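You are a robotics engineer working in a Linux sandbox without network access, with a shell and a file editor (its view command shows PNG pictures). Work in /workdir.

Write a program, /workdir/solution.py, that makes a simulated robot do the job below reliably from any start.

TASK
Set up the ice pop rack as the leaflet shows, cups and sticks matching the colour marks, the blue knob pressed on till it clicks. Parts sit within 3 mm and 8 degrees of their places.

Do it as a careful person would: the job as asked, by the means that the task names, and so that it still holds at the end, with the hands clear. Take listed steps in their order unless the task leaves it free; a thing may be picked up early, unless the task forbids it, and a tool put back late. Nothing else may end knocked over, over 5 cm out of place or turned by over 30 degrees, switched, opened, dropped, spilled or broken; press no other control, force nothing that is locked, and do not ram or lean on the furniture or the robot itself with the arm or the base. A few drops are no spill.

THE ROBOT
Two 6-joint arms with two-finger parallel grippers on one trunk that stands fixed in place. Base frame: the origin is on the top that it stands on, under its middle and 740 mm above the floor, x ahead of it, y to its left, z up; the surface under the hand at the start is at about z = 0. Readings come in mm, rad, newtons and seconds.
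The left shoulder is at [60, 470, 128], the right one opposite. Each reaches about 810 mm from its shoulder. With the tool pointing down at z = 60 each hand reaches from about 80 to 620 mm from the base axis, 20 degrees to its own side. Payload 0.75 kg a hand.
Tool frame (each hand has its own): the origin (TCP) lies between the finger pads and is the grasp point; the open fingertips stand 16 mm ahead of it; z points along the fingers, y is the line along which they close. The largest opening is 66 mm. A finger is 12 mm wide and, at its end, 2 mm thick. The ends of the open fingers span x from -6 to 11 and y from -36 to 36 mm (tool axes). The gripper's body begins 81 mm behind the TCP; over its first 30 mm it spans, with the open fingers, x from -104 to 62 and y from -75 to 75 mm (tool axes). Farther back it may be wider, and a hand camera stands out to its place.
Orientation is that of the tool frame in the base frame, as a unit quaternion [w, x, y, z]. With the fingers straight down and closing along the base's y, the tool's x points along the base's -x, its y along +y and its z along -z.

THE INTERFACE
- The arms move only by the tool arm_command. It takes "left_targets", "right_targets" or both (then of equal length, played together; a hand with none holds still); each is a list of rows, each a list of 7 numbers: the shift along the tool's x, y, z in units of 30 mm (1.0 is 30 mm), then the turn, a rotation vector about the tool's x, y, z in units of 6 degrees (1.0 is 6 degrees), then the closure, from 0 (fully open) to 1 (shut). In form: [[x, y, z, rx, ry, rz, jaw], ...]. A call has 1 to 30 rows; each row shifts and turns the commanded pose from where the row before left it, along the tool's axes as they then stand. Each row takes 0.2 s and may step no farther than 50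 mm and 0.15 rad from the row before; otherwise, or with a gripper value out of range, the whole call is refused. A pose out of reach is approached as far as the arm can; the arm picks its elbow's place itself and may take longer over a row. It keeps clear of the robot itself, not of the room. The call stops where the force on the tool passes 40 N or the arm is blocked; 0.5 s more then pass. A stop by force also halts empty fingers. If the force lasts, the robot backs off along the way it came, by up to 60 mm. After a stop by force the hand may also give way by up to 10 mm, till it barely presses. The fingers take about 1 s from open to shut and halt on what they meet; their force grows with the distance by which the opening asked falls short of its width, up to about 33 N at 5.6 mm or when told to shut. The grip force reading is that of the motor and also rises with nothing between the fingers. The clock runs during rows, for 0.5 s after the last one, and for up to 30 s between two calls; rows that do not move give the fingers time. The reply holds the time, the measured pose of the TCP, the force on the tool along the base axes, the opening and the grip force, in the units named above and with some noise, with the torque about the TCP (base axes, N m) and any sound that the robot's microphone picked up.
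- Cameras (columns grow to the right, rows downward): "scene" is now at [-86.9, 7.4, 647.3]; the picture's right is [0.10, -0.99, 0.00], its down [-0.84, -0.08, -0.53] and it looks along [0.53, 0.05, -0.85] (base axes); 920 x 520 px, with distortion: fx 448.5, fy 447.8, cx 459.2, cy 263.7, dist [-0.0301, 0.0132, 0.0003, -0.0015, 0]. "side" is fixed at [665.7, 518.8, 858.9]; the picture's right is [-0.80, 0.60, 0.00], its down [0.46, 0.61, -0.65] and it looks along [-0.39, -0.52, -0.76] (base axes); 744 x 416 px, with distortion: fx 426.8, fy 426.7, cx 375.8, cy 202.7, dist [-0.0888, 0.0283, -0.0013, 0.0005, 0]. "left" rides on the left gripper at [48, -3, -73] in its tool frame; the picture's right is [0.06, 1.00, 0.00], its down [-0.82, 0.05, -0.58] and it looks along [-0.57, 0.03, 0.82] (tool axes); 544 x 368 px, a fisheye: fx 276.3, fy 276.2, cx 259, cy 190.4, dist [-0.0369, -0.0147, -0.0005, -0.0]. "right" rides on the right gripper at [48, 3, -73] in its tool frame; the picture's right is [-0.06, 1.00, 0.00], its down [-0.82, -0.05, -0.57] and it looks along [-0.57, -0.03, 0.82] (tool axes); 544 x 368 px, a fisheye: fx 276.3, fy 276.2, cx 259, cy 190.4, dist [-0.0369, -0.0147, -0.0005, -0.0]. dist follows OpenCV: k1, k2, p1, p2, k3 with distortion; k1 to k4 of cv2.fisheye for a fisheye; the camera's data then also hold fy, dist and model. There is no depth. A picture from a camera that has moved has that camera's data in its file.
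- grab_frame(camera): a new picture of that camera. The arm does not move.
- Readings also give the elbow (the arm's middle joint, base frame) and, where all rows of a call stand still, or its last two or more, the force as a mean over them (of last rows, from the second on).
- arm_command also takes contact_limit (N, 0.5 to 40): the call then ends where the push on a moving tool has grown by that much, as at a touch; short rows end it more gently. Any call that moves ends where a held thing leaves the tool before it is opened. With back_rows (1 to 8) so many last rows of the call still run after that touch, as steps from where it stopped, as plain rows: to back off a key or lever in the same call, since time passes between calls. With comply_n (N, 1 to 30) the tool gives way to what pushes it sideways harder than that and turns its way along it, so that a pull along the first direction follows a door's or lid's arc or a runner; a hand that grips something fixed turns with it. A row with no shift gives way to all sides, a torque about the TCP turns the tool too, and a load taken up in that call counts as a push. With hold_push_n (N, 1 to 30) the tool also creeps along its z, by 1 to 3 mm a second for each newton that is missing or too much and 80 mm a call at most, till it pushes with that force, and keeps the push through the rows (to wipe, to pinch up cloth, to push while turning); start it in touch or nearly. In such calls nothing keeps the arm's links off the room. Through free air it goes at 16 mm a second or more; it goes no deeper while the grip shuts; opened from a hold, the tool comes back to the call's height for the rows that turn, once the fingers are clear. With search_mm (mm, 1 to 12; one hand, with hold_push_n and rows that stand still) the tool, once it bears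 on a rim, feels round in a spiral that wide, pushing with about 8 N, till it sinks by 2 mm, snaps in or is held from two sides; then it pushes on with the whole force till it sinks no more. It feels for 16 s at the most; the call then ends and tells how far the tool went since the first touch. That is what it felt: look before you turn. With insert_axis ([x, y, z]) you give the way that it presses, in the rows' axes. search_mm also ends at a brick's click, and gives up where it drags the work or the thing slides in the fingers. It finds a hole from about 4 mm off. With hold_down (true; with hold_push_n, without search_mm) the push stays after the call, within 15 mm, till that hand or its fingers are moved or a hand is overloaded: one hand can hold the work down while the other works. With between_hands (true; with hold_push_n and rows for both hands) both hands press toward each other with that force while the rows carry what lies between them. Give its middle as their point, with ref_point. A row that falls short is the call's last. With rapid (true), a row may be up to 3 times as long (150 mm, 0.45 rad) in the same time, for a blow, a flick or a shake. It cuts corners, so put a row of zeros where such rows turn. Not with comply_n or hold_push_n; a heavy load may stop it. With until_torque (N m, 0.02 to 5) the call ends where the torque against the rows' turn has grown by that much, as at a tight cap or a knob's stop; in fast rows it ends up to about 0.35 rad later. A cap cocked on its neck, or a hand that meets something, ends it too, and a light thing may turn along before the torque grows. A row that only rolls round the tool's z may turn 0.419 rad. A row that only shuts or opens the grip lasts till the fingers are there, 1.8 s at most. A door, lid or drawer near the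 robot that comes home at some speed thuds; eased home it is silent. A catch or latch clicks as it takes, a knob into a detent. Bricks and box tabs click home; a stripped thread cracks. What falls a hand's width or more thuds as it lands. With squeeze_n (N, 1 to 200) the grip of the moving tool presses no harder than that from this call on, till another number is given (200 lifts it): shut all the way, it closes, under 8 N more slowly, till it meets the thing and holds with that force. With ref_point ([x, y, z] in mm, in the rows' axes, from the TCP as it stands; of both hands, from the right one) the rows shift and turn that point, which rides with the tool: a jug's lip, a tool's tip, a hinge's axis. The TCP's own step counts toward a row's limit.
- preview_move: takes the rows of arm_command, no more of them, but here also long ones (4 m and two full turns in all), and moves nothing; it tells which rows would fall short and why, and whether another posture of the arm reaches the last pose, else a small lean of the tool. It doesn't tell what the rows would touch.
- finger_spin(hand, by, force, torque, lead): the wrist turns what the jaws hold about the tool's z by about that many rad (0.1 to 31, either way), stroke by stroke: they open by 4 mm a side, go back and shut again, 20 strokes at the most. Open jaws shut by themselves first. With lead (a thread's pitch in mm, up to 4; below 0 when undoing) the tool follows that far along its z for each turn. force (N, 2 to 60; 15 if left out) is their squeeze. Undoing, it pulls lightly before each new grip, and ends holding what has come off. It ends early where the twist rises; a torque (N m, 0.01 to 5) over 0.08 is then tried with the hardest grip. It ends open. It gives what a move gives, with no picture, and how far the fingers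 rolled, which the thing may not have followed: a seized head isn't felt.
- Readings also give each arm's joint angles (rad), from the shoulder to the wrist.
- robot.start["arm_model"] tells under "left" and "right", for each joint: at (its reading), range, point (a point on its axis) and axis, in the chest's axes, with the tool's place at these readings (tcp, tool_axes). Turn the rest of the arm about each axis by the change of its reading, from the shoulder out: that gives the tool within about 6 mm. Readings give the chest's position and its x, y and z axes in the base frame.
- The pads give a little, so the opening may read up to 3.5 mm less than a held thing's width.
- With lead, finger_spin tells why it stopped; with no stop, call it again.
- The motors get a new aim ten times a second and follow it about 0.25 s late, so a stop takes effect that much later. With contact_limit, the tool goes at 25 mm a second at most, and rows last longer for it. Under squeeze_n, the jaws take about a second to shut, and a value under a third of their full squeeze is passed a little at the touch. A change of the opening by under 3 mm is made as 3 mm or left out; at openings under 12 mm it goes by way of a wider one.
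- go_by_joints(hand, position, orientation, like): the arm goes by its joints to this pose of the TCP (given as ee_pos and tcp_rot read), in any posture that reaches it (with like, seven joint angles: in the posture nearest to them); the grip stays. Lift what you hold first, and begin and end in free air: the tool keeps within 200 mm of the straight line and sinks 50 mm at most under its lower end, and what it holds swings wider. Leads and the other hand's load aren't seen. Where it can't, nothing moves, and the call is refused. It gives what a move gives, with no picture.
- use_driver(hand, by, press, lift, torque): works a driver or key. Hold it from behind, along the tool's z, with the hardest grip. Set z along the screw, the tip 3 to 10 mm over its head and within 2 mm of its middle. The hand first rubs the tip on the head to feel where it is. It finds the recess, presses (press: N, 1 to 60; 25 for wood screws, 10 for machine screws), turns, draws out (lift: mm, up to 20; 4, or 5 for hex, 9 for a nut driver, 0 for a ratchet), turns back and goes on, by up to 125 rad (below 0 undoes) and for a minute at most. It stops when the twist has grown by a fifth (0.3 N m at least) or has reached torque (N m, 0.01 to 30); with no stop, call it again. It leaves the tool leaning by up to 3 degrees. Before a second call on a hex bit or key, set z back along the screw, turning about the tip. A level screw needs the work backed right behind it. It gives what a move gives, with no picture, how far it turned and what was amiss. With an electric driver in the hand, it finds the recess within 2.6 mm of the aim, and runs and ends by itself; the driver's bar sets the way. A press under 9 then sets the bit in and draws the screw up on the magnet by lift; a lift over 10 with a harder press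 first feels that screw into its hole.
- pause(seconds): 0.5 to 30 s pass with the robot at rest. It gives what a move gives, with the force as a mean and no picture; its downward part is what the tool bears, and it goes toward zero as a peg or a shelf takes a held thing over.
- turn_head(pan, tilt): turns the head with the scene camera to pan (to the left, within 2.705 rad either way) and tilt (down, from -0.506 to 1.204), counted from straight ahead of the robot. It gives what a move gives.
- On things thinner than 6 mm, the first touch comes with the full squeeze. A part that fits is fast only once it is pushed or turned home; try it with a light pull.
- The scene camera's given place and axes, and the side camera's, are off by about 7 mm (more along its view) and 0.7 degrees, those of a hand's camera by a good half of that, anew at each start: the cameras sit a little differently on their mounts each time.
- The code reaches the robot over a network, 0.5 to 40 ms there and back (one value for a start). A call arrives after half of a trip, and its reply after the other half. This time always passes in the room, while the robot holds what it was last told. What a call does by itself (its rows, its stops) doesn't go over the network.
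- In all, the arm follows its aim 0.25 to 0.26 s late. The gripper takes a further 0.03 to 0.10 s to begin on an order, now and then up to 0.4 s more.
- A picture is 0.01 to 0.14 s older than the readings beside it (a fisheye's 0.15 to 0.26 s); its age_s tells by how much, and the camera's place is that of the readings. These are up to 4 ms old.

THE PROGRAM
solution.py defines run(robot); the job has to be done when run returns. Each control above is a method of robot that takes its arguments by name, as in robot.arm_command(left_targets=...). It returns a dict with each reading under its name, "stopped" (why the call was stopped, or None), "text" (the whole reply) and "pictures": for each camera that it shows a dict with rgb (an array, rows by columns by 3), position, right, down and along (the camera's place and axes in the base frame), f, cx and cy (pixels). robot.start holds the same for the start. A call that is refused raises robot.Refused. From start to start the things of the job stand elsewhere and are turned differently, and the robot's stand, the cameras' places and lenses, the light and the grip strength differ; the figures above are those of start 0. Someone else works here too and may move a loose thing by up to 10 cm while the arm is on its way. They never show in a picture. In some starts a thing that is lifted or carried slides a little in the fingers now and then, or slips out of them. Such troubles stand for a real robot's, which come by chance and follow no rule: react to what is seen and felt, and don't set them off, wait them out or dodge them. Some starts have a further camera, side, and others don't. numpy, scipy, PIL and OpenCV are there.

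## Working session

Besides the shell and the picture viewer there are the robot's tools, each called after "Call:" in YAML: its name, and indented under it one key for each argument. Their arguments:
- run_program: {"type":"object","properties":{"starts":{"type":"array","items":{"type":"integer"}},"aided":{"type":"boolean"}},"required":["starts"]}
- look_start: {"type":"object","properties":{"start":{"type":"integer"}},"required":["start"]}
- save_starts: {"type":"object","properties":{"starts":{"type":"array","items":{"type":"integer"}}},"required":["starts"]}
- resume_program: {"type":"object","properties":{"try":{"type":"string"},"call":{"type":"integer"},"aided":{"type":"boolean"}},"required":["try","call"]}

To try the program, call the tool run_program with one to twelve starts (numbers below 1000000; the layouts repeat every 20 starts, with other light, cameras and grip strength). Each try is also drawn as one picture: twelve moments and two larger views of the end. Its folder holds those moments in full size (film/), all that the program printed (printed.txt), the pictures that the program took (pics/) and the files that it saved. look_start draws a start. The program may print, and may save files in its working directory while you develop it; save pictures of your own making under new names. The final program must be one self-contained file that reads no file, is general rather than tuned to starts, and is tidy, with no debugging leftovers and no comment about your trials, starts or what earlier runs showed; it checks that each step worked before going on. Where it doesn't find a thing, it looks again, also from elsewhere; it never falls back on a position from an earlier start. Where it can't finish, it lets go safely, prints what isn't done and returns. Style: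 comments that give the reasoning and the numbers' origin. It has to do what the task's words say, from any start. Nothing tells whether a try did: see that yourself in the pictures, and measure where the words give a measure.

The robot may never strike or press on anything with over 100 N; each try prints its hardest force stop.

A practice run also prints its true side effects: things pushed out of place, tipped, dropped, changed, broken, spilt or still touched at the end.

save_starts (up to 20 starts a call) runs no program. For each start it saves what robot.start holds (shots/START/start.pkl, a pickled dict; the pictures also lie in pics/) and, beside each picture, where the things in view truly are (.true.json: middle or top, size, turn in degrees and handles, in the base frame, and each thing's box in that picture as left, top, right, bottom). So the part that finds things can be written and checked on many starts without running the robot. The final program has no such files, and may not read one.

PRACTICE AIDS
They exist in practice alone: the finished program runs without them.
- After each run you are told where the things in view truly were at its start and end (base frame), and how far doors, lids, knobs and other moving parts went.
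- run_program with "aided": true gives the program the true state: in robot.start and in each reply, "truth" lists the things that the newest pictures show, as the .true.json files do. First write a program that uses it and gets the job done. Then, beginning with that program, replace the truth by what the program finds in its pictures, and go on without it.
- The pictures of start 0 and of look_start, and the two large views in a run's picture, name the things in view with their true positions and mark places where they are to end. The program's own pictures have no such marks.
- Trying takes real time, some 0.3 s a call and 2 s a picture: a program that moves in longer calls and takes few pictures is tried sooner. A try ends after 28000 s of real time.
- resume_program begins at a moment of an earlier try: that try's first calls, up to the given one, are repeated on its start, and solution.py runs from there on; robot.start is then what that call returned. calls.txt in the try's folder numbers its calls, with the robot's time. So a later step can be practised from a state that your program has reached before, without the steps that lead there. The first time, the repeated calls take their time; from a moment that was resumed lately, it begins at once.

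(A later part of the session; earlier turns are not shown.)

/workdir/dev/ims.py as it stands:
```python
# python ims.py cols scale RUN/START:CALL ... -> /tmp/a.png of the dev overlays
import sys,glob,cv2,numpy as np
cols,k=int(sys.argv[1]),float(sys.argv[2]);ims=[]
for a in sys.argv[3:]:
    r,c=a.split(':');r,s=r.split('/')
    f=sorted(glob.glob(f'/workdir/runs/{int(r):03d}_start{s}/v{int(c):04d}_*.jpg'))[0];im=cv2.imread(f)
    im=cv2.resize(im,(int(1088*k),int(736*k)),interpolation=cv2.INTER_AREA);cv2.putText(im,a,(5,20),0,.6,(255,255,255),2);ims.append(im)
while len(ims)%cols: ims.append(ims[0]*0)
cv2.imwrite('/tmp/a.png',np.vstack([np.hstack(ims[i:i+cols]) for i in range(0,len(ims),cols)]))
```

Call:
run_program:
  starts: [103,106,108,109,110,112,113,115,117,101,102,107]

```text
start 103: the program ran to its end; ended at 815 s after 560 calls; force stops 0; side effects: none; picture: runs/024_start103/film.png
truly, at the start (base frame, mm): red ice pop cup middle [195.0, 329.0, 37.0], turned 173.0 degrees; red ice pop stick middle [253.0, -317.0, 48.0], turned -111.0 degrees; yellow ice pop cup middle [153.0, 166.0, 37.0], turned -55.0 degrees; yellow ice pop stick middle [548.0, -204.0, 48.0], turned -105.0 degrees; green ice pop cup middle [485.0, 44.0, 37.0], turned -133.0 degrees; green ice pop stick middle [290.0, -220.0, 48.0], turned -111.0 degrees; yellow ice pop cup middle [454.0, 241.0, 13.0], turned 36.0 degrees; yellow ice pop stick middle [272.0, -269.0, 48.0], turned -111.0 degrees; green ice pop cup middle [475.0, 361.0, 37.0], turned 72.0 degrees; green ice pop stick middle [521.0, -304.0, 48.0], turned -105.0 degrees; red ice pop cup middle [52.0, 151.0, 37.0], turned -28.0 degrees; red ice pop stick middle [534.0, -254.0, 48.0],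 turned -105.0 degrees; stick guide middle [274.0, 15.0, 18.0], turned -89.0 degrees; lock knob middle [417.0, -162.0, 13.0], turned -159.0 degrees; stick rest middle [272.0, -269.0, 31.0], turned -111.0 degrees; cup rest middle [270.0, 355.0, 33.0], turned -90.0 degrees
truly, at the end (base frame, mm): red ice pop cup middle [380.0, 159.0, 49.0], turned 90.0 degrees; red ice pop stick middle [380.0, -58.0, 80.0], turned -90.0 degrees; yellow ice pop cup middle [380.0, 18.0, 49.0], turned -90.0 degrees; yellow ice pop stick middle [381.0, 120.0, 80.0], turned -90.0 degrees; green ice pop cup middle [381.0, -21.0, 49.0], turned -90.0 degrees; green ice pop stick middle [381.0, 82.0, 80.0], turned -94.0 degrees; yellow ice pop cup middle [380.0, 120.0, 49.0], turned 90.0 degrees; yellow ice pop stick middle [380.0, 18.0, 80.0], turned -90.0 degrees; green ice pop cup middle [380.0, 82.0, 49.0], turned -91.0 degrees; green ice pop stick middle [380.0, -20.0, 80.0], turned -90.0 degrees; red ice pop cup middle [380.0, -58.0, 49.0], turned 91.0 degrees; red ice pop stick middle [381.0, 158.0, 80.0], turned -83.0 degrees; stick guide middle [381.0, 50.0, 90.0], turned -90.0 degrees; lock knob middle [380.0, 50.0, 108.0], turned -138.0 degrees; cup rest middle [270.0, 355.0, 33.0], turned -90.0 degrees; cup rest middle [385.0, 355.0, 33.0], turned -90.0 degrees
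The rack is set up.

start 106: the program ran to its end; ended at 636 s after 444 calls; force stops 0; side effects: none; picture: runs/024_start106/film.png
truly, at the start (base frame, mm): red ice pop cup middle [526.0, 404.0, 37.0], turned 178.0 degrees; red ice pop stick middle [232.0, -337.0, 48.0], turned -114.0 degrees; yellow ice pop cup middle [145.0, 314.0, 37.0], turned -122.0 degrees; yellow ice pop stick middle [465.0, -266.0, 48.0], turned -107.0 degrees; green ice pop cup middle [463.0, -133.0, 37.0], turned 7.0 degrees; green ice pop stick middle [275.0, -243.0, 48.0], turned -114.0 degrees; yellow ice pop cup middle [72.0, 136.0, 37.0], turned -35.0 degrees; yellow ice pop stick middle [253.0, -290.0, 48.0], turned -114.0 degrees; green ice pop cup middle [464.0, 3.0, 37.0], turned 144.0 degrees; green ice pop stick middle [434.0, -366.0, 48.0], turned -107.0 degrees; red ice pop cup middle [204.0, 394.0, 37.0], turned -113.0 degrees; red ice pop stick middle [449.0, -316.0, 48.0], turned -107.0 degrees; stick guide middle [243.0, -5.0, 18.0], turned -81.0 degrees; lock knob middle [565.0, -378.0, 13.0], turned 30.0 degrees; stick rest middle [253.0, -290.0, 31.0], turned -114.0 degrees; cup rest middle [270.0, 255.0, 33.0], turned -90.0 degrees
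truly, at the end (base frame, mm): red ice pop cup middle [380.0, 58.0, 49.0], turned 90.0 degrees; red ice pop stick middle [379.0, -158.0, 80.0], turned -89.0 degrees; yellow ice pop cup middle [380.0, 20.0, 49.0], turned -91.0 degrees; yellow ice pop stick middle [379.0, 20.0, 80.0], turned -89.0 degrees; green ice pop cup middle [380.0, -121.0, 49.0], turned 90.0 degrees; green ice pop stick middle [379.0, -18.0, 80.0], turned -90.0 degrees; yellow ice pop cup middle [379.0, -82.0, 49.0], turned -91.0 degrees; yellow ice pop stick middle [380.0, -83.0, 80.0], turned -90.0 degrees; green ice pop cup middle [380.0, -18.0, 49.0], turned 88.0 degrees; green ice pop stick middle [380.0, -121.0, 80.0], turned -90.0 degrees; red ice pop cup middle [381.0, -159.0, 49.0], turned -90.0 degrees; red ice pop stick middle [380.0, 58.0, 80.0], turned -90.0 degrees; stick guide middle [380.0, -50.0, 90.0], turned -90.0 degrees; lock knob middle [380.0, -50.0, 108.0], turned 74.0 degrees; stick rest middle [254.0, -289.0, 31.0], turned -115.0 degrees; cup rest middle [270.0, 255.0, 33.0], turned -90.0 degrees
The rack is set up.

start 108: the program ran to its end; ended at 666 s after 474 calls; force stops 0; side effects: none; picture: runs/024_start108/film.png
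truly, at the start (base frame, mm): red ice pop cup middle [473.0, -94.0, 37.0], turned 21.0 degrees; red ice pop stick middle [252.0, -416.0, 48.0], turned -98.0 degrees; yellow ice pop cup middle [448.0, 422.0, 37.0], turned 152.0 degrees; yellow ice pop stick middle [409.0, -306.0, 48.0], turned -75.0 degrees; green ice pop cup middle [156.0, 131.0, 37.0], turned -44.0 degrees; green ice pop stick middle [266.0, -313.0, 48.0], turned -98.0 degrees; yellow ice pop cup middle [478.0, 212.0, 37.0], turned 1.0 degrees; yellow ice pop stick middle [259.0, -364.0, 48.0], turned -98.0 degrees; green ice pop cup middle [367.0, 435.0, 37.0], turned 44.0 degrees; green ice pop stick middle [437.0, -407.0, 48.0], turned -75.0 degrees; red ice pop cup middle [75.0, 241.0, 37.0], turned -98.0 degrees; red ice pop stick middle [423.0, -356.0, 48.0], turned -75.0 degrees; stick guide middle [250.0, -71.0, 18.0], turned -93.0 degrees; lock knob middle [118.0, -79.0, 13.0], turned -13.0 degrees; wooden rest middle [250.0, -71.0, 7.0], turned -93.0 degrees; stick rest middle [259.0, -364.0, 31.0], turned -98.0 degrees
truly, at the end (base frame, mm): red ice pop cup middle [381.0, -158.0, 49.0], turned 90.0 degrees; red ice pop stick middle [380.0, -158.0, 80.0], turned -90.0 degrees; yellow ice pop cup middle [379.0, 20.0, 49.0], turned 90.0 degrees; yellow ice pop stick middle [379.0, 19.0, 80.0], turned -90.0 degrees; green ice pop cup middle [381.0, -121.0, 49.0], turned -90.0 degrees; green ice pop stick middle [379.0, -18.0, 80.0], turned -90.0 degrees; yellow ice pop cup middle [381.0, -83.0, 49.0], turned -90.0 degrees; yellow ice pop stick middle [380.0, -83.0, 80.0], turned -90.0 degrees; green ice pop cup middle [381.0, -18.0, 49.0], turned -91.0 degrees; green ice pop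 stick middle [380.0, -121.0, 80.0], turned 90.0 degrees; red ice pop cup middle [379.0, 59.0, 49.0], turned -90.0 degrees; red ice pop stick middle [380.0, 58.0, 80.0], turned 90.0 degrees; stick guide middle [380.0, -50.0, 90.0], turned -90.0 degrees; lock knob middle [380.0, -50.0, 108.0], turned -38.0 degrees; stick rest middle [258.0, -363.0, 31.0], turned -99.0 degrees; stick rest middle [421.0, -358.0, 31.0], turned -76.0 degrees
The rack is set up.

start 109: the program ran to its end; ended at 664 s after 473 calls; force stops 0; side effects: none; picture: runs/024_start109/film.png
truly, at the start (base frame, mm): red ice pop cup middle [83.0, 85.0, 37.0], turned 33.0 degrees; red ice pop stick middle [239.0, -385.0, 48.0], turned -89.0 degrees; yellow ice pop cup middle [155.0, 364.0, 37.0], turned 123.0 degrees; yellow ice pop stick middle [433.0, -297.0, 48.0], turned -91.0 degrees; green ice pop cup middle [152.0, -94.0, 37.0], turned 174.0 degrees; green ice pop stick middle [237.0, -281.0, 48.0], turned -89.0 degrees; yellow ice pop cup middle [478.0, 397.0, 37.0], turned 152.0 degrees; yellow ice pop stick middle [238.0, -333.0, 48.0], turned -89.0 degrees; green ice pop cup middle [191.0, 204.0, 37.0], turned -1.0 degrees; green ice pop stick middle [431.0, -401.0, 48.0], turned -91.0 degrees; red ice pop cup middle [458.0, -62.0, 37.0], turned 109.0 degrees; red ice pop stick middle [432.0, -349.0, 48.0], turned -91.0 degrees; stick guide middle [267.0, -6.0, 18.0], turned -90.0 degrees; lock knob middle [494.0, -465.0, 13.0], turned 60.0 degrees; stick rest middle [238.0, -333.0, 31.0], turned -89.0 degrees; cup rest middle [385.0, 255.0, 33.0], turned -90.0 degrees
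truly, at the end (base frame, mm): red ice pop cup middle [380.0, 58.0, 49.0], turned -91.0 degrees; red ice pop stick middle [380.0, -160.0, 80.0], turned -90.0 degrees; yellow ice pop cup middle [380.0, -83.0, 49.0], turned 90.0 degrees; yellow ice pop stick middle [380.0, 18.0, 80.0], turned -90.0 degrees; green ice pop cup middle [380.0, -120.0, 49.0], turned -90.0 degrees; green ice pop stick middle [379.0, -20.0, 80.0], turned -90.0 degrees; yellow ice pop cup middle [380.0, 20.0, 49.0], turned 89.0 degrees; yellow ice pop stick middle [380.0, -84.0, 80.0], turned -91.0 degrees; green ice pop cup middle [381.0, -18.0, 49.0], turned -91.0 degrees; green ice pop stick middle [380.0, -122.0, 80.0], turned -90.0 degrees; red ice pop cup middle [380.0, -158.0, 49.0], turned 90.0 degrees; red ice pop stick middle [379.0, 56.0, 80.0], turned -90.0 degrees; stick guide middle [380.0, -51.0, 90.0], turned -90.0 degrees; lock knob middle [380.0, -50.0, 108.0], turned 128.0 degrees; stick rest middle [238.0, -333.0, 31.0], turned -88.0 degrees; cup rest middle [270.0, 255.0, 33.0], turned -90.0 degrees
The rack is set up.

start 110: the program ran to its end; ended at 767 s after 548 calls; force stops 0; side effects: none; picture: runs/024_start110/film.png
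truly, at the start (base frame, mm): red ice pop cup middle [445.0, 105.0, 37.0], turned 2.0 degrees; red ice pop stick middle [257.0, -420.0, 48.0], turned -81.0 degrees; yellow ice pop cup middle [117.0, 100.0, 37.0], turned -116.0 degrees; yellow ice pop stick middle [426.0, -296.0, 48.0], turned -118.0 degrees; green ice pop cup middle [560.0, 307.0, 37.0], turned -30.0 degrees; green ice pop stick middle [240.0, -318.0, 48.0], turned -81.0 degrees; yellow ice pop cup middle [226.0, 433.0, 37.0], turned -138.0 degrees; yellow ice pop stick middle [249.0, -369.0, 48.0], turned -81.0 degrees; green ice pop cup middle [486.0, 330.0, 37.0], turned 47.0 degrees; green ice pop stick middle [378.0, -388.0, 48.0], turned -118.0 degrees; red ice pop cup middle [94.0, 211.0, 37.0], turned -132.0 degrees; red ice pop stick middle [402.0, -342.0, 48.0], turned -118.0 degrees; stick guide middle [272.0, -91.0, 18.0], turned -93.0 degrees; lock knob middle [117.0, -50.0, 13.0], turned 2.0 degrees; cup rest middle [385.0, 255.0, 33.0], turned -90.0 degrees; cup rest middle [270.0, 255.0, 33.0], turned -90.0 degrees
truly, at the end (base frame, mm): red ice pop cup middle [380.0, -158.0, 49.0], turned -90.0 degrees; red ice pop stick middle [380.0, -158.0, 80.0], turned -90.0 degrees; yellow ice pop cup middle [380.0, -82.0, 49.0], turned -89.0 degrees; yellow ice pop stick middle [381.0, 21.0, 80.0], turned -91.0 degrees; green ice pop cup middle [380.0, -121.0, 49.0], turned -90.0 degrees; green ice pop stick middle [381.0, -18.0, 80.0], turned -90.0 degrees; yellow ice pop cup middle [380.0, 19.0, 49.0], turned 90.0 degrees; yellow ice pop stick middle [380.0, -82.0, 80.0], turned -90.0 degrees; green ice pop cup middle [380.0, -18.0, 49.0], turned -90.0 degrees; green ice pop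 stick middle [380.0, -119.0, 80.0], turned -89.0 degrees; red ice pop cup middle [380.0, 57.0, 49.0], turned -90.0 degrees; red ice pop stick middle [380.0, 58.0, 80.0], turned -89.0 degrees; stick guide middle [380.0, -50.0, 90.0], turned -90.0 degrees; lock knob middle [380.0, -50.0, 108.0], turned -31.0 degrees; stick rest middle [249.0, -369.0, 31.0], turned -81.0 degrees; stick rest middle [401.0, -341.0, 31.0], turned -117.0 degrees
The rack is set up.

start 112: the program ran to its end; ended at 890 s after 623 calls; force stops 0; side effects: none; picture: runs/024_start112/film.png
truly, at the start (base frame, mm): red ice pop cup middle [370.0, 289.0, 41.0], turned -90.0 degrees; red ice pop stick middle [273.0, -406.0, 48.0], turned -96.0 degrees; yellow ice pop cup middle [65.0, 259.0, 37.0], turned 11.0 degrees; yellow ice pop stick middle [530.0, -284.0, 48.0], turned -118.0 degrees; green ice pop cup middle [479.0, 245.0, 37.0], turned -22.0 degrees; green ice pop stick middle [285.0, -303.0, 48.0], turned -96.0 degrees; yellow ice pop cup middle [480.0, 60.0, 37.0], turned 140.0 degrees; yellow ice pop stick middle [279.0, -354.0, 48.0], turned -96.0 degrees; green ice pop cup middle [251.0, 114.0, 37.0], turned -168.0 degrees; green ice pop stick middle [481.0, -376.0, 48.0], turned -118.0 degrees; red ice pop cup middle [181.0, 144.0, 37.0], turned 126.0 degrees; red ice pop stick middle [505.0, -330.0, 48.0], turned -118.0 degrees; stick guide middle [275.0, -94.0, 18.0], turned -93.0 degrees; lock knob middle [103.0, -193.0, 13.0], turned 73.0 degrees; stick rest middle [279.0, -354.0, 31.0], turned -96.0 degrees; wooden rest middle [275.0, -94.0, 7.0], turned -93.0 degrees
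truly, at the end (base frame, mm): red ice pop cup middle [380.0, 57.0, 49.0], turned 89.0 degrees; red ice pop stick middle [379.0, -158.0, 80.0], turned -89.0 degrees; yellow ice pop cup middle [380.0, 19.0, 49.0], turned 90.0 degrees; yellow ice pop stick middle [378.0, 20.0, 80.0], turned -91.0 degrees; green ice pop cup middle [381.0, -18.0, 49.0], turned -90.0 degrees; green ice pop stick middle [379.0, -18.0, 80.0], turned -93.0 degrees; yellow ice pop cup middle [380.0, -82.0, 49.0], turned 92.0 degrees; yellow ice pop stick middle [379.0, -82.0, 80.0], turned -90.0 degrees; green ice pop cup middle [380.0, -120.0, 49.0], turned -91.0 degrees; green ice pop stick middle [379.0, -119.0, 80.0], turned -89.0 degrees; red ice pop cup middle [380.0, -158.0, 49.0], turned 89.0 degrees; red ice pop stick middle [380.0, 59.0, 80.0], turned -91.0 degrees; stick guide middle [379.0, -49.0, 90.0], turned -90.0 degrees; lock knob middle [380.0, -50.0, 108.0], turned 29.0 degrees; stick rest middle [282.0, -354.0, 31.0], turned -96.0 degrees; cup rest middle [270.0, 255.0, 33.0], turned -90.0 degrees
The rack is set up.

start 113: the program ran to its end; ended at 679 s after 478 calls; force stops 0; side effects: none; picture: runs/024_start113/film.png
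truly, at the start (base frame, mm): red ice pop cup middle [460.0, -166.0, 37.0], turned 76.0 degrees; red ice pop stick middle [246.0, -496.0, 48.0], turned -113.0 degrees; yellow ice pop cup middle [287.0, 185.0, 41.0], turned -95.0 degrees; yellow ice pop stick middle [468.0, -432.0, 48.0], turned -94.0 degrees; green ice pop cup middle [132.0, 87.0, 37.0], turned -82.0 degrees; green ice pop stick middle [287.0, -401.0, 48.0], turned -113.0 degrees; yellow ice pop cup middle [137.0, 250.0, 37.0], turned 120.0 degrees; yellow ice pop stick middle [266.0, -448.0, 48.0], turned -113.0 degrees; green ice pop cup middle [81.0, -69.0, 37.0], turned 99.0 degrees; green ice pop stick middle [460.0, -536.0, 48.0], turned -94.0 degrees; red ice pop cup middle [482.0, 27.0, 37.0], turned -142.0 degrees; red ice pop stick middle [464.0, -484.0, 48.0], turned -94.0 degrees; stick guide middle [278.0, -169.0, 18.0], turned -93.0 degrees; lock knob middle [196.0, -227.0, 13.0], turned -176.0 degrees; stick rest middle [266.0, -448.0, 31.0], turned -113.0 degrees; stick rest middle [464.0, -484.0, 31.0], turned -94.0 degrees
truly, at the end (base frame, mm): red ice pop cup middle [381.0, -259.0, 49.0], turned 90.0 degrees; red ice pop stick middle [381.0, -258.0, 80.0], turned -90.0 degrees; yellow ice pop cup middle [381.0, -182.0, 49.0], turned -90.0 degrees; yellow ice pop stick middle [380.0, -79.0, 80.0], turned -88.0 degrees; green ice pop cup middle [380.0, -118.0, 49.0], turned -90.0 degrees; green ice pop stick middle [381.0, -117.0, 80.0], turned -90.0 degrees; yellow ice pop cup middle [381.0, -80.0, 49.0], turned 90.0 degrees; yellow ice pop stick middle [382.0, -182.0, 80.0], turned -90.0 degrees; green ice pop cup middle [381.0, -221.0, 49.0], turned 90.0 degrees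; green ice pop stick middle [382.0, -219.0, 80.0], turned 90.0 degrees; red ice pop cup middle [379.0, -42.0, 49.0], turned -91.0 degrees; red ice pop stick middle [380.0, -41.0, 80.0], turned -91.0 degrees; stick guide middle [381.0, -149.0, 90.0], turned -90.0 degrees; lock knob middle [380.0, -150.0, 108.0], turned 160.0 degrees; stick rest middle [267.0, -448.0, 31.0], turned -114.0 degrees; stick rest middle [463.0, -484.0, 31.0], turned -94.0 degrees
The rack is set up.

start 115: the program ran to its end; ended at 790 s after 585 calls; force stops 0; side effects: none; picture: runs/024_start115/film.png
truly, at the start (base frame, mm): red ice pop cup middle [464.0, 271.0, 37.0], turned 169.0 degrees; red ice pop stick middle [311.0, -310.0, 48.0], turned -91.0 degrees; yellow ice pop cup middle [74.0, 309.0, 37.0], turned -21.0 degrees; yellow ice pop stick middle [501.0, -209.0, 48.0], turned -84.0 degrees; green ice pop cup middle [128.0, 91.0, 37.0], turned 85.0 degrees; green ice pop stick middle [313.0, -206.0, 48.0], turned -91.0 degrees; yellow ice pop cup middle [103.0, 161.0, 37.0], turned 39.0 degrees; yellow ice pop stick middle [312.0, -258.0, 48.0], turned -91.0 degrees; green ice pop cup middle [472.0, 198.0, 37.0], turned 59.0 degrees; green ice pop stick middle [511.0, -313.0, 48.0], turned -84.0 degrees; red ice pop cup middle [143.0, 256.0, 37.0], turned -96.0 degrees; red ice pop stick middle [506.0, -261.0, 48.0], turned -84.0 degrees; stick guide middle [266.0, 31.0, 18.0], turned -89.0 degrees; lock knob middle [172.0, -239.0, 13.0], turned 107.0 degrees; stick rest middle [312.0, -258.0, 31.0], turned -91.0 degrees; wooden rest middle [266.0, 31.0, 7.0], turned -89.0 degrees
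truly, at the end (base frame, mm): red ice pop cup middle [381.0, 159.0, 49.0], turned 90.0 degrees; red ice pop stick middle [382.0, -58.0, 80.0], turned -90.0 degrees; yellow ice pop cup middle [381.0, 120.0, 49.0], turned -91.0 degrees; yellow ice pop stick middle [380.0, 120.0, 80.0], turned -91.0 degrees; green ice pop cup middle [381.0, -19.0, 49.0], turned 90.0 degrees; green ice pop stick middle [380.0, 81.0, 80.0], turned -89.0 degrees; yellow ice pop cup middle [380.0, 18.0, 49.0], turned 88.0 degrees; yellow ice pop stick middle [381.0, 18.0, 80.0], turned -90.0 degrees; green ice pop cup middle [380.0, 82.0, 49.0], turned 90.0 degrees; green ice pop stick middle [381.0, -20.0, 80.0], turned -90.0 degrees; red ice pop cup middle [381.0, -57.0, 49.0], turned -90.0 degrees; red ice pop stick middle [380.0, 158.0, 80.0], turned -86.0 degrees; stick guide middle [381.0, 50.0, 90.0], turned -90.0 degrees; lock knob middle [380.0, 50.0, 108.0], turned 151.0 degrees; cup rest middle [270.0, 355.0, 33.0], turned -90.0 degrees; cup rest middle [385.0, 355.0, 33.0], turned -90.0 degrees
The rack is set up.

start 117: the program ran to its end; ended at 685 s after 520 calls; force stops 0; side effects: none; picture: runs/024_start117/film.png
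truly, at the start (base frame, mm): red ice pop cup middle [411.0, 294.0, 37.0], turned 11.0 degrees; red ice pop stick middle [233.0, -321.0, 48.0], turned -79.0 degrees; yellow ice pop cup middle [408.0, 478.0, 37.0], turned 151.0 degrees; yellow ice pop stick middle [365.0, -237.0, 48.0], turned -97.0 degrees; green ice pop cup middle [426.0, -73.0, 37.0], turned -102.0 degrees; green ice pop stick middle [213.0, -219.0, 48.0], turned -79.0 degrees; yellow ice pop cup middle [92.0, 102.0, 37.0], turned -141.0 degrees; yellow ice pop stick middle [223.0, -270.0, 48.0], turned -79.0 degrees; green ice pop cup middle [448.0, 373.0, 37.0], turned 122.0 degrees; green ice pop stick middle [352.0, -340.0, 48.0], turned -97.0 degrees; red ice pop cup middle [92.0, 233.0, 37.0], turned -69.0 degrees; red ice pop stick middle [359.0, -289.0, 48.0], turned -97.0 degrees; stick guide middle [217.0, -4.0, 18.0], turned -84.0 degrees; lock knob middle [133.0, -92.0, 13.0], turned 12.0 degrees; stick rest middle [223.0, -270.0, 31.0], turned -79.0 degrees; stick rest middle [359.0, -289.0, 31.0], turned -97.0 degrees
truly, at the end (base frame, mm): red ice pop cup middle [330.0, 109.0, 49.0], turned -90.0 degrees; red ice pop stick middle [332.0, -107.0, 80.0], turned -90.0 degrees; yellow ice pop cup middle [330.0, 71.0, 49.0], turned 90.0 degrees; yellow ice pop stick middle [330.0, 71.0, 80.0], turned -88.0 degrees; green ice pop cup middle [331.0, -70.0, 49.0], turned -89.0 degrees; green ice pop stick middle [331.0, 32.0, 80.0], turned -90.0 degrees; yellow ice pop cup middle [330.0, -32.0, 49.0], turned -90.0 degrees; yellow ice pop stick middle [330.0, -31.0, 80.0], turned -89.0 degrees; green ice pop cup middle [330.0, 32.0, 49.0], turned 90.0 degrees; green ice pop stick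 middle [331.0, -69.0, 80.0], turned -90.0 degrees; red ice pop cup middle [331.0, -108.0, 49.0], turned -90.0 degrees; red ice pop stick middle [331.0, 108.0, 80.0], turned -90.0 degrees; stick guide middle [331.0, 1.0, 90.0], turned -90.0 degrees; lock knob middle [330.0, 0.0, 108.0], turned 34.0 degrees; cup rest middle [220.0, 305.0, 33.0], turned -90.0 degrees; cup rest middle [335.0, 305.0, 33.0], turned -90.0 degrees
The rack is set up.

start 101: the program ran to its end; ended at 721 s after 530 calls; force stops 0; side effects: none; picture: runs/024_start101/film.png
truly, at the start (base frame, mm): red ice pop cup middle [209.0, 390.0, 37.0], turned 65.0 degrees; red ice pop stick middle [247.0, -370.0, 48.0], turned -123.0 degrees; yellow ice pop cup middle [124.0, 175.0, 37.0], turned 30.0 degrees; yellow ice pop stick middle [478.0, -230.0, 48.0], turned -102.0 degrees; green ice pop cup middle [305.0, 396.0, 37.0], turned -47.0 degrees; green ice pop stick middle [303.0, -283.0, 48.0], turned -123.0 degrees; yellow ice pop cup middle [169.0, 261.0, 37.0], turned 73.0 degrees; yellow ice pop stick middle [275.0, -326.0, 48.0], turned -123.0 degrees; green ice pop cup middle [129.0, 78.0, 37.0], turned -172.0 degrees; green ice pop stick middle [457.0, -331.0, 48.0], turned -102.0 degrees; red ice pop cup middle [486.0, 11.0, 37.0], turned -59.0 degrees; red ice pop stick middle [468.0, -280.0, 48.0], turned -102.0 degrees; stick guide middle [237.0, -54.0, 18.0], turned -98.0 degrees; lock knob middle [111.0, 2.0, 13.0], turned 6.0 degrees; cup rest middle [385.0, 255.0, 33.0], turned -90.0 degrees; cup rest middle [270.0, 255.0, 33.0], turned -90.0 degrees
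truly, at the end (base frame, mm): red ice pop cup middle [380.0, 58.0, 49.0], turned 90.0 degrees; red ice pop stick middle [379.0, -159.0, 80.0], turned -89.0 degrees; yellow ice pop cup middle [381.0, -82.0, 49.0], turned 90.0 degrees; yellow ice pop stick middle [380.0, 18.0, 80.0], turned -89.0 degrees; green ice pop cup middle [380.0, -18.0, 49.0], turned -91.0 degrees; green ice pop stick middle [380.0, -18.0, 80.0], turned -90.0 degrees; yellow ice pop cup middle [381.0, 19.0, 49.0], turned 90.0 degrees; yellow ice pop stick middle [379.0, -83.0, 80.0], turned -90.0 degrees; green ice pop cup middle [379.0, -121.0, 49.0], turned 90.0 degrees; green ice pop stick middle [379.0, -121.0, 80.0], turned -90.0 degrees; red ice pop cup middle [380.0, -158.0, 49.0], turned -90.0 degrees; red ice pop stick middle [380.0, 57.0, 80.0], turned -89.0 degrees; stick guide middle [380.0, -51.0, 90.0], turned -90.0 degrees; lock knob middle [380.0, -50.0, 108.0], turned -38.0 degrees; stick rest middle [274.0, -326.0, 31.0], turned -123.0 degrees; cup rest middle [270.0, 255.0, 33.0], turned -90.0 degrees
The rack is set up.

start 102: the program ran to its end; ended at 740 s after 533 calls; force stops 0; side effects: none; picture: runs/024_start102/film.png
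truly, at the start (base frame, mm): red ice pop cup middle [144.0, 19.0, 37.0], turned 144.0 degrees; red ice pop stick middle [297.0, -425.0, 48.0], turned -96.0 degrees; yellow ice pop cup middle [140.0, 308.0, 37.0], turned -103.0 degrees; yellow ice pop stick middle [480.0, -240.0, 48.0], turned -102.0 degrees; green ice pop cup middle [492.0, 143.0, 37.0], turned -107.0 degrees; green ice pop stick middle [307.0, -322.0, 48.0], turned -96.0 degrees; yellow ice pop cup middle [339.0, 420.0, 37.0], turned 98.0 degrees; yellow ice pop stick middle [302.0, -373.0, 48.0], turned -96.0 degrees; green ice pop cup middle [177.0, 134.0, 37.0], turned 150.0 degrees; green ice pop stick middle [459.0, -342.0, 48.0], turned -102.0 degrees; red ice pop cup middle [480.0, -13.0, 37.0], turned 171.0 degrees; red ice pop stick middle [470.0, -291.0, 48.0], turned -102.0 degrees; stick guide middle [268.0, -41.0, 18.0], turned -93.0 degrees; lock knob middle [429.0, -414.0, 13.0], turned 104.0 degrees; cup rest middle [385.0, 255.0, 33.0], turned -90.0 degrees; cup rest middle [270.0, 255.0, 33.0], turned -90.0 degrees
truly, at the end (base frame, mm): red ice pop cup middle [379.0, 59.0, 49.0], turned 90.0 degrees; red ice pop stick middle [379.0, -159.0, 80.0], turned -89.0 degrees; yellow ice pop cup middle [380.0, -82.0, 49.0], turned 92.0 degrees; yellow ice pop stick middle [380.0, 19.0, 80.0], turned -89.0 degrees; green ice pop cup middle [380.0, -18.0, 49.0], turned -89.0 degrees; green ice pop stick middle [381.0, -19.0, 80.0], turned -90.0 degrees; yellow ice pop cup middle [381.0, 19.0, 49.0], turned 90.0 degrees; yellow ice pop stick middle [380.0, -83.0, 80.0], turned -91.0 degrees; green ice pop cup middle [381.0, -121.0, 49.0], turned 90.0 degrees; green ice pop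 stick middle [379.0, -121.0, 80.0], turned -90.0 degrees; red ice pop cup middle [380.0, -159.0, 49.0], turned 90.0 degrees; red ice pop stick middle [380.0, 57.0, 80.0], turned -91.0 degrees; stick guide middle [380.0, -51.0, 90.0], turned -90.0 degrees; lock knob middle [380.0, -50.0, 108.0], turned 104.0 degrees; stick rest middle [302.0, -373.0, 31.0], turned -96.0 degrees; cup rest middle [270.0, 255.0, 33.0], turned -90.0 degrees
The rack is set up.

start 107: the program ran to its end; ended at 646 s after 466 calls; force stops 0; side effects: none; picture: runs/024_start107/film.png
truly, at the start (base frame, mm): red ice pop cup middle [268.0, 420.0, 37.0], turned 27.0 degrees; red ice pop stick middle [248.0, -483.0, 48.0], turned -103.0 degrees; yellow ice pop cup middle [129.0, 157.0, 37.0], turned -132.0 degrees; yellow ice pop stick middle [429.0, -284.0, 48.0], turned -102.0 degrees; green ice pop cup middle [447.0, -51.0, 37.0], turned 151.0 degrees; green ice pop stick middle [271.0, -382.0, 48.0], turned -103.0 degrees; yellow ice pop cup middle [486.0, 200.0, 37.0], turned 19.0 degrees; yellow ice pop stick middle [259.0, -433.0, 48.0], turned -103.0 degrees; green ice pop cup middle [341.0, 364.0, 37.0], turned 23.0 degrees; green ice pop stick middle [407.0, -386.0, 48.0], turned -102.0 degrees; red ice pop cup middle [430.0, -183.0, 37.0], turned 134.0 degrees; red ice pop stick middle [418.0, -335.0, 48.0], turned -102.0 degrees; stick guide middle [195.0, -58.0, 18.0], turned -77.0 degrees; lock knob middle [70.0, -216.0, 13.0], turned 18.0 degrees; cup rest middle [335.0, 205.0, 33.0], turned -90.0 degrees; cup rest middle [220.0, 205.0, 33.0], turned -90.0 degrees
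truly, at the end (base frame, mm): red ice pop cup middle [330.0, 7.0, 49.0], turned -90.0 degrees; red ice pop stick middle [331.0, -209.0, 80.0], turned -90.0 degrees; yellow ice pop cup middle [330.0, -132.0, 49.0], turned -91.0 degrees; yellow ice pop stick middle [331.0, -31.0, 80.0], turned -87.0 degrees; green ice pop cup middle [330.0, -171.0, 49.0], turned 90.0 degrees; green ice pop stick middle [330.0, -69.0, 80.0], turned -90.0 degrees; yellow ice pop cup middle [330.0, -30.0, 49.0], turned -90.0 degrees; yellow ice pop stick middle [331.0, -133.0, 80.0], turned -90.0 degrees; green ice pop cup middle [330.0, -68.0, 49.0], turned -90.0 degrees; green ice pop stick middle [330.0, -172.0, 80.0], turned -90.0 degrees; red ice pop cup middle [330.0, -208.0, 49.0], turned -90.0 degrees; red ice pop stick middle [331.0, 7.0, 80.0], turned -84.0 degrees; stick guide middle [331.0, -101.0, 90.0], turned -90.0 degrees; lock knob middle [330.0, -100.0, 108.0], turned -28.0 degrees; stick rest middle [259.0, -432.0, 31.0], turned -103.0 degrees; stick rest middle [418.0, -335.0, 31.0], turned -102.0 degrees
The rack is set up.
```

```bash
cd /workdir; python dev/t_trouble.py 24; for r in 024_start103 024_start107 024_start115 023_start94; do echo "== $r"; grep -E "=====.*stick|check the .* stick" runs/$r/notes.txt | sed 's/  */ /g' | cut -c1-150; done
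```

```text
# 024_start101 16 stages 3 held back [530 722s]
   [139 215s] the green cup [125.79 74.55 34.07] -70 [('right', 52, 10, 1.5)]
          NOT TAKEN: seen off by [ 2.57 -2.13 0.76 -0.33 0.01 0.11] | seen off by [ 0.13 -0.65 -0.33 -0.07 -0.03 -0.13] | at grasp [ 0.62 -0.37 5.47 0.02 0.1 -0.09]
# 024_start102 17 stages 3 held back [533 740s]
   [200 300s] the red cup [481.01 -10.27 37. ] -108 [('right', 52, 30, 3.5)]
          NOT TAKEN: seen off by [ 1.27 -0.26 1.63 -0.21 0.47 -1.34] | seen off by [ 0.02 0.6 0.1 -0.04 0.12 -0.22] | at grasp [ 0.13 1.15 6.42 0.18 -0.32 0.1 ]
# 024_start103 17 stages 2 held back [560 815s]
# 024_start106 15 stages 0 held back [444 636s]
# 024_start107 15 stages 2 held back [466 646s]
   [131 218s] the green cup [441.83 -57.48 37. ] -70 [('right', 52, 20, 1.9)]
          NOT TAKEN: seen off by [ 0.89 -0.51 2.02 0.02 -0.09 -1.42] | seen off by [-0.03 0.02 -0.35 -0.01 0.07 -0.27] | at grasp [-1.13 -0.45 1.89 0. -0.45 0.15]
# 024_start108 16 stages 1 held back [474 666s]
   [134 209s] the green cup [157.04 131.88 37. ] -70 [('right', 52, 30, 2.6)]
          NOT TAKEN: seen off by [ 2.63 -1.71 0.47 -0.19 -0.24 0.01] | seen off by [ 0.07 0.32 0.15 0.06 0.13 -0.33] | at grasp [ 0.19 4.44 3.18 1.18 -0.16 -0.27]
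# 024_start109 16 stages 0 held back [473 664s]
   [246 376s] the knob [ 493.41 -466.86 13. ] 0 [('right', 26, 50, 4.5), ('right', 26, 10, 0.1)]
          NOT TAKEN: seen off by [ -3.94 14.09 -13.74 -89.33 -0.01 0.01]
# 024_start110 16 stages 3 held back [548 767s]
   [327 496s] the red stick [ 403.55 -338.52 47.99] 108 [('right', 24, 30, 1.6)]
          held back 3 times
# 024_start112 24 stages 4 held back [623 890s]
   [18 48s] the red cup [368.27 283.84 40.99] 108 [('left', 52, 0, 2.0)]
          NOT TAKEN: seen off by [ 1.32 0.93 -0.71 0.4 -0.08 0.18] | seen off by [ 0.11 -0.08 -0.08 -0.28 -0.13 0.05] | at grasp [-1.23 -1.8 -2.5 0.23 -0.04 -0.22]
   [31 76s] the red cup [369.01 284.77 40.2 ] 108 [('left', 52, 0, 2.1)]
          NOT TAKEN: seen off by [ 4.91 -3.44 0.45 -0.31 -0.28 -0.26] | seen off by [-0.65 -0.17 -0.51 -0.24 -0.18 0.21] | at grasp [-0.85 0.99 -2.42 -0.19 0.24 -0.31]
   [45 97s] the red cup [364.41 288.76 39.98] 108 [('left', 52, 20, 3.6)]
          NOT TAKEN: seen off by [ 5.17 -6.7 0.5 0.03 -0.37 -0.16] | seen off by [ 0.03 0.29 0.16 -0.07 -0.12 -0.19] | at grasp [-0.21 -1.05 -3.28 -0.13 -0.08 0.21]
   [59 120s] the red cup [369.45 282.17 40.9 ] 108 [('left', 52, 20, 3.7)]
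          NOT TAKEN: seen off by [ 5.23 -4.86 0.09 -1.14 -0.09 0.53] | seen off by [-0.9 0.31 -0.19 0.03 -0.08 0.09] | at grasp [-2.54 2.44 -2.69 -0.14 0.83 0.06]
   [72 143s] the red cup [364.8 289.86 41.27] 108 [('left', 52, -10, 5.6)]
          NOT TAKEN: seen off by [ 5.32 -3.32 -1.79 -0.21 0.06 -0.44] | seen off by [-0.03 -0.35 0.05 0.16 -0.39 0.13] | at grasp [ 1.48 -1.29 0.4 -0.3 -0.65 0.02] | width 63.20 [ 1.61 -1.51 0.59 -0.38 -0.73 0.02]
   [82 162s] the red cup [369.75 285.69 40.03] 108 [('left', 52, -10, 5.9)]
          NOT TAKEN: seen off by [ 4.87 -1.2 -0.32 0.91 -0.25 -0.24] | seen off by [-0.64 0.53 -0.19 -0.3 -0.05 -0.05] | at grasp [-4.53 -0.21 -2.97 0.37 0.89 -0.36]
   [93 181s] the red cup [365.25 286.53 39.76] 108 [('left', 32, 0, 1.8), ('left', 52, 0, 1.1)]
          NOT TAKEN: seen off by [ 4.56 1.42 0.55 -0.11 0.15 0.14] | seen off by [ 0.7 -0.42 0.07 0.16 0.01 0.16] | at grasp [ 0.46 -0.17 -2.14 -0.09 0.14 0.59]
   [106 201s] the red cup [369.89 288.4 40.38] 108 [('left', 52, 30, 5.9)]
          NOT TAKEN: seen off by [ 3.33 -2.36 1.53 0.63 0.02 0.63] | seen off by [-1.23 0.11 -0.23 0.15 0.13 -0.22] | at grasp [-2. 1.46 -2.43 0.38 0.97 0.39]
   [119 222s] the red cup [366.49 290.83 42.06] 108 [('left', 52, 30, 6.1)]
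          NOT TAKEN: seen off by [ 6.5 -9.14 -0.6 -0.27 0.06 -1.14] | seen off by [-0.13 -0.3 -0.27 -0.2 -0.05 0.19] | at grasp [-1.51 -1.76 -3.48 0.21 0.02 -0.16]
# 024_start113 15 stages 1 held back [478 679s]
# 024_start115 16 stages 4 held back [585 790s]
# 024_start117 14 stages 7 held back [520 685s]
== 024_start103
[284 450s] ===== the red stick [ 532.12 -251.99 48. ] 108 [('right', 24, 10, 0.5), ('left', 24, 20, 0.8)]
[318 495s] ===== the red stick [379.27 -20.2 82.37] 108 [('left', 24, 20, 0.8)]
[351 540s] check the red stick [ 0.32 -0.47 -0.63] 0.33 0.78 0.12
[351 540s] ===== the yellow stick [ 547.04 -204.11 50.14] 70 [('right', 24, 10, 0.6), ('left', 24, 20, 0.8)]
[395 597s] ===== the yellow stick [380.75 -18.92 83.95] 70 [('left', 24, 20, 0.8)]
[422 634s] check the yellow stick [ 0.18 0.44 -0.6 ] 0.75 0.13 0.17
[422 634s] ===== the green stick [ 289.55 -218.99 47.87] 32 [('right', 24, 30, 3.3)]
[459 685s] check the green stick [ 0.76 0.49 -0.43] 0.74 0.68 0.21
[459 685s] ===== the yellow stick [ 271.31 -266.7 47.99] -32 [('right', 24, 20, 0.8)]
[488 723s] check the yellow stick [ 0.07 0.85 -0.08] 0.59 0.63 0.40
[488 723s] ===== the green stick [ 520.57 -304.33 49.51] -70 [('right', 24, 10, 0.5)]
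[532 775s] check the green stick [ 0.07 0.4 -0.07] 0.32 0.27 0.58
[532 775s] ===== the red stick [ 252.25 -315.24 48.1 ] -108 [('right', 24, 10, 0.2)]
[558 810s] check the red stick [-0.4 0.22 -1.21] 0.63 1.13 0.49
== 024_start107
[266 404s] ===== the red stick [ 409.1 -340.14 48. ] 108 [('right', 24, 10, 0.2)]
[296 442s] check the red stick [-0.76 0.58 -1.25] 0.83 1.34 0.61
[296 442s] ===== the yellow stick [ 420.64 -290.26 48.99] 70 [('right', 24, 10, 0.2)]
[322 476s] check the yellow stick [-0.1 -0.2 -0.33] 0.36 0.17 0.83
[322 476s] ===== the green stick [ 261.78 -385.45 47.83] 32 [('right', 24, 10, 0.2)]
[360 519s] check the green stick [ 0.87 1.63 -0.51] 1.39 1.32 0.78
[360 519s] ===== the yellow stick [ 249.72 -435.9 47.99] -32 [('right', 24, 10, 0.3)]
[393 559s] check the yellow stick [0.24 0.05 0.04] 0.25 -0.00 0.44
[393 559s] ===== the green stick [ 398.36 -391.77 48.3 ] -70 [('right', 24, 10, 0.3)]
[420 592s] check the green stick [-0.34 -0.39 -0.28] 0.59 0.03 0.43
[420 592s] ===== the red stick [ 237.35 -486.47 48.15] -108 [('right', 24, 10, 0.3)]
[464 642s] check the red stick [ 0.21 1.21 -1.85] 0.22 2.20 0.22
== 024_start115
[279 402s] ===== the red stick [ 501.35 -266.85 47.99] 108 [('right', 24, 20, 0.7), ('left', 24, 20, 0.6)]
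[306 439s] ===== the red stick [377.21 11.79 82.9 ] 108 [('left', 24, 20, 0.6)]
[338 483s] check the red stick [-0.81 -1.28 -0.63] 0.99 1.31 0.11
[338 483s] ===== the yellow stick [ 494.49 -209.43 44.52] 70 [('right', 24, 10, 0.4), ('left', 24, 20, 0.9)]
[373 531s] ===== the yellow stick [374.73 -26.6 83.15] 70 [('left', 24, 20, 0.9)]
[408 576s] check the yellow stick [-0.64 -0.15 0.21] 0.69 -0.05 0.82
[408 576s] ===== the green stick [ 305.77 -210.81 47.47] 32 [('right', 24, 30, 2.3)]
[437 618s] check the green stick [-1.14 0.42 -0.54] 1.20 0.58 0.81
[437 618s] ===== the yellow stick [ 305.72 -263.19 49.44] -32 [('right', 24, 20, 0.7)]
[478 665s] check the yellow stick [0.68 0.26 0.48] 0.86 -0.12 0.58
[478 665s] ===== the green stick [ 505.89 -318.37 48.53] -70 [('right', 24, 10, 0.4)]
[524 719s] check the green stick [0.16 0.57 0.48] 0.76 -0.11 0.33
[524 719s] ===== the red stick [ 303.12 -315.58 48.5 ] -108 [('right', 24, 10, 0.3)]
[583 785s] check the red stick [ 0.97 1.76 -3.34] 0.79 3.82 0.51
== 023_start94
[256 378s] ===== the red stick [ 416.91 -258.9 47.98] 108 [('right', 24, 10, 0.3), ('left', 24, 20, 0.6)]
[306 438s] ===== the red stick [330.08 -19.78 83.17] 108 [('left', 24, 20, 0.6)]
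[336 481s] check the red stick [-0.88 0.36 -0.46] 1.06 0.10 0.69
[336 481s] ===== the yellow stick [ 412.47 -209.55 50.48] 70 [('right', 24, 10, 0.3), ('left', 24, 20, 0.6)]
[378 536s] ===== the yellow stick [329.07 -18.84 83.68] 70 [('left', 24, 20, 0.6)]
[419 588s] check the yellow stick [0.5 0.41 0.18] 0.53 -0.42 0.99
[419 588s] ===== the green stick [ 276.73 -240.67 48.97] 32 [('right', 24, 30, 1.4)]
[466 648s] check the green stick [ 0.08 1.93 -0.23] 1.01 1.66 1.20
[466 648s] ===== the yellow stick [ 277.49 -293.7 49.37] -32 [('right', 24, 20, 0.6)]
[507 695s] check the yellow stick [-0.31 -0.19 0.06] 0.32 -0.18 1.01
[507 695s] ===== the green stick [ 430.96 -312.62 49.62] -70 [('right', 24, 10, 0.3)]
[537 733s] check the green stick [ 1. -0.11 -0.29] 1.02 0.20 0.42
[537 733s] ===== the red stick [ 272.92 -344.1 46.65] -108 [('right', 24, 10, 0.3)]
[602 804s] check the red stick [-0.19 0.66 -1.56] 0.34 1.67 0.21
```

```bash
cd /workdir; awk '/\[18 48s\] =====/{f=1} f{print} /=====/{if(f&&n++>=2)exit}' runs/024_start112/notes.txt | cut -c1-170 | sed 's/  */ /g' | head -60; head -30 runs/024_start112/notes.txt | cut -c1-170 | sed 's/  */ /g'; python dev/ims.py 2 0.7 24/112:21 24/112:23 24/112:47 24/112:49
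```

```text
[18 48s] ===== the red cup [368.27 283.84 40.99] 108 [('left', 52, 0, 2.0)]
[21 64s] hover [368.82 285.03 40.28] tilt 0
[21 64s] seen off by [ 1.32 0.93 -0.71 0.4 -0.08 0.18]
[23 66s] near [369.01 284.77 40.2 ] tilt 0
[23 66s] seen off by [ 0.11 -0.08 -0.08 -0.28 -0.13 0.05]
[24 67s] feel 7.00 6.91 22.33 [ 0.43 0.92 -6.92] [1.2, -1.4, 6.2]
[25 68s] feel 14.00 13.94 22.33 [ 1.77 1.43 -13.91] [1.6, -1.1, 6.5]
[26 70s] feel 21.00 19.83 22.33 [ 2.1 1.43 -19.8 ] [4.2, -3.2, 14.3]
[26 70s] at grasp [-1.23 -1.8 -2.5 0.23 -0.04 -0.22]
[31 76s] ===== the red cup [369.01 284.77 40.2 ] 108 [('left', 52, 0, 2.1)]
[34 84s] hover [363.88 288.44 40.48] tilt 0
[34 84s] seen off by [ 4.91 -3.44 0.45 -0.31 -0.28 -0.26]
[36 86s] near [364.41 288.76 39.98] tilt 1
[36 86s] seen off by [-0.65 -0.17 -0.51 -0.24 -0.18 0.21]
[38 88s] feel 7.00 8.78 19.10 [-0.97 -1.76 -8.7 ] [2.1, -0.6, 5.2]
[39 89s] feel 14.00 15.39 19.10 [ -0.68 -2.04 -15.3 ] [1.6, -0.9, 6.5]
[40 91s] feel 17.72 16.73 19.10 [ 0.77 -2.08 -16.64] [5.4, -2.1, 14.6]
[40 91s] at grasp [-0.85 0.99 -2.42 -0.19 0.24 -0.31]
[45 97s] ===== the red cup [364.41 288.76 39.98] 108 [('left', 52, 20, 3.6)]
[11 28s] rack [ 2.47 8.05 -1.71 -0.78 0.35 -4.24] 0.78
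[11 28s] rack [-4.1 0.45 1.81 0.04 -0.79 -0.42] 0.76
[11 28s] rack [-0.64 -0.85 -3.04 0.79 -0.32 -0.79] 0.74
[18 48s] rack [ 3.48 0.68 -4. 1.92 0.04 -0.92] 0.84
[18 48s] rack [0.71 0.65 1.47 0.15 0.11 0.12] 0.80
[18 48s] rack [ 0.63 0.71 -0.16 0.17 -0.05 0.24] 0.83
[18 48s] offsets [377.46 -53.4 ] [-0.13 0.68 -0.48 -0.3 -2.44 1.27 -2.52 0.37 -0.22 -0.1 -1.68 1.12 -0.3 ] 
 [[-0.3 -0. 1.3 1.11 0.67 -0.19]
 [ 0.6 -5.5 -0.09 -2.26 0.13 -0.53]
 [-0.17 2.88 -0.4 1.58 0.87 0.22]
 [-0.52 -0.22 0.4 -0.55 -0.23 0.29]
 [ 0.75 0.58 -0.68 0.36 0.25 0.17]
 [-0.26 -0.13 0.45 -0.5 0.34 -0.4 ]]
[18 48s] head [ -4.05 1.9 -11.44 -0.48 -0.13 0.39]
[18 48s] survey lost []
[18 48s] ===== the red cup [368.27 283.84 40.99] 108 [('left', 52, 0, 2.0)]
[21 64s] hover [368.82 285.03 40.28] tilt 0
[21 64s] seen off by [ 1.32 0.93 -0.71 0.4 -0.08 0.18]
[23 66s] near [369.01 284.77 40.2 ] tilt 0
[23 66s] seen off by [ 0.11 -0.08 -0.08 -0.28 -0.13 0.05]
[24 67s] feel 7.00 6.91 22.33 [ 0.43 0.92 -6.92] [1.2, -1.4, 6.2]
[25 68s] feel 14.00 13.94 22.33 [ 1.77 1.43 -13.91] [1.6, -1.1, 6.5]
[26 70s] feel 21.00 19.83 22.33 [ 2.1 1.43 -19.8 ] [4.2, -3.2, 14.3]
[26 70s] at grasp [-1.23 -1.8 -2.5 0.23 -0.04 -0.22]
[31 76s] ===== the red cup [369.01 284.77 40.2 ] 108 [('left', 52, 0, 2.1)]
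[34 84s] hover [363.88 288.44 40.48] tilt 0
[34 84s] seen off by [ 4.91 -3.44 0.45 -0.31 -0.28 -0.26]
[36 86s] near [364.41 288.76 39.98] tilt 1
[36 86s] seen off by [-0.65 -0.17 -0.51 -0.24 -0.18 0.21]
[38 88s] feel 7.00 8.78 19.10 [-0.97 -1.76 -8.7 ] [2.1, -0.6, 5.2]Traceback (most recent call last):
  File "/workdir/dev/ims.py", line 6, in <module>
    f=sorted(glob.glob(f'/workdir/runs/{int(r):03d}_start{s}/v{int(c):04d}_*.jpg'))[0];im=cv2.imread(f)
      ~~~~~~~~~~~~~~~~~~~~~~~~~~~~~~~~~~~~~~~~~~~~~~~~~~~~~~~~~~~~~~~~~~~~~~~~~~~~~^^^
IndexError: list index out of range
```

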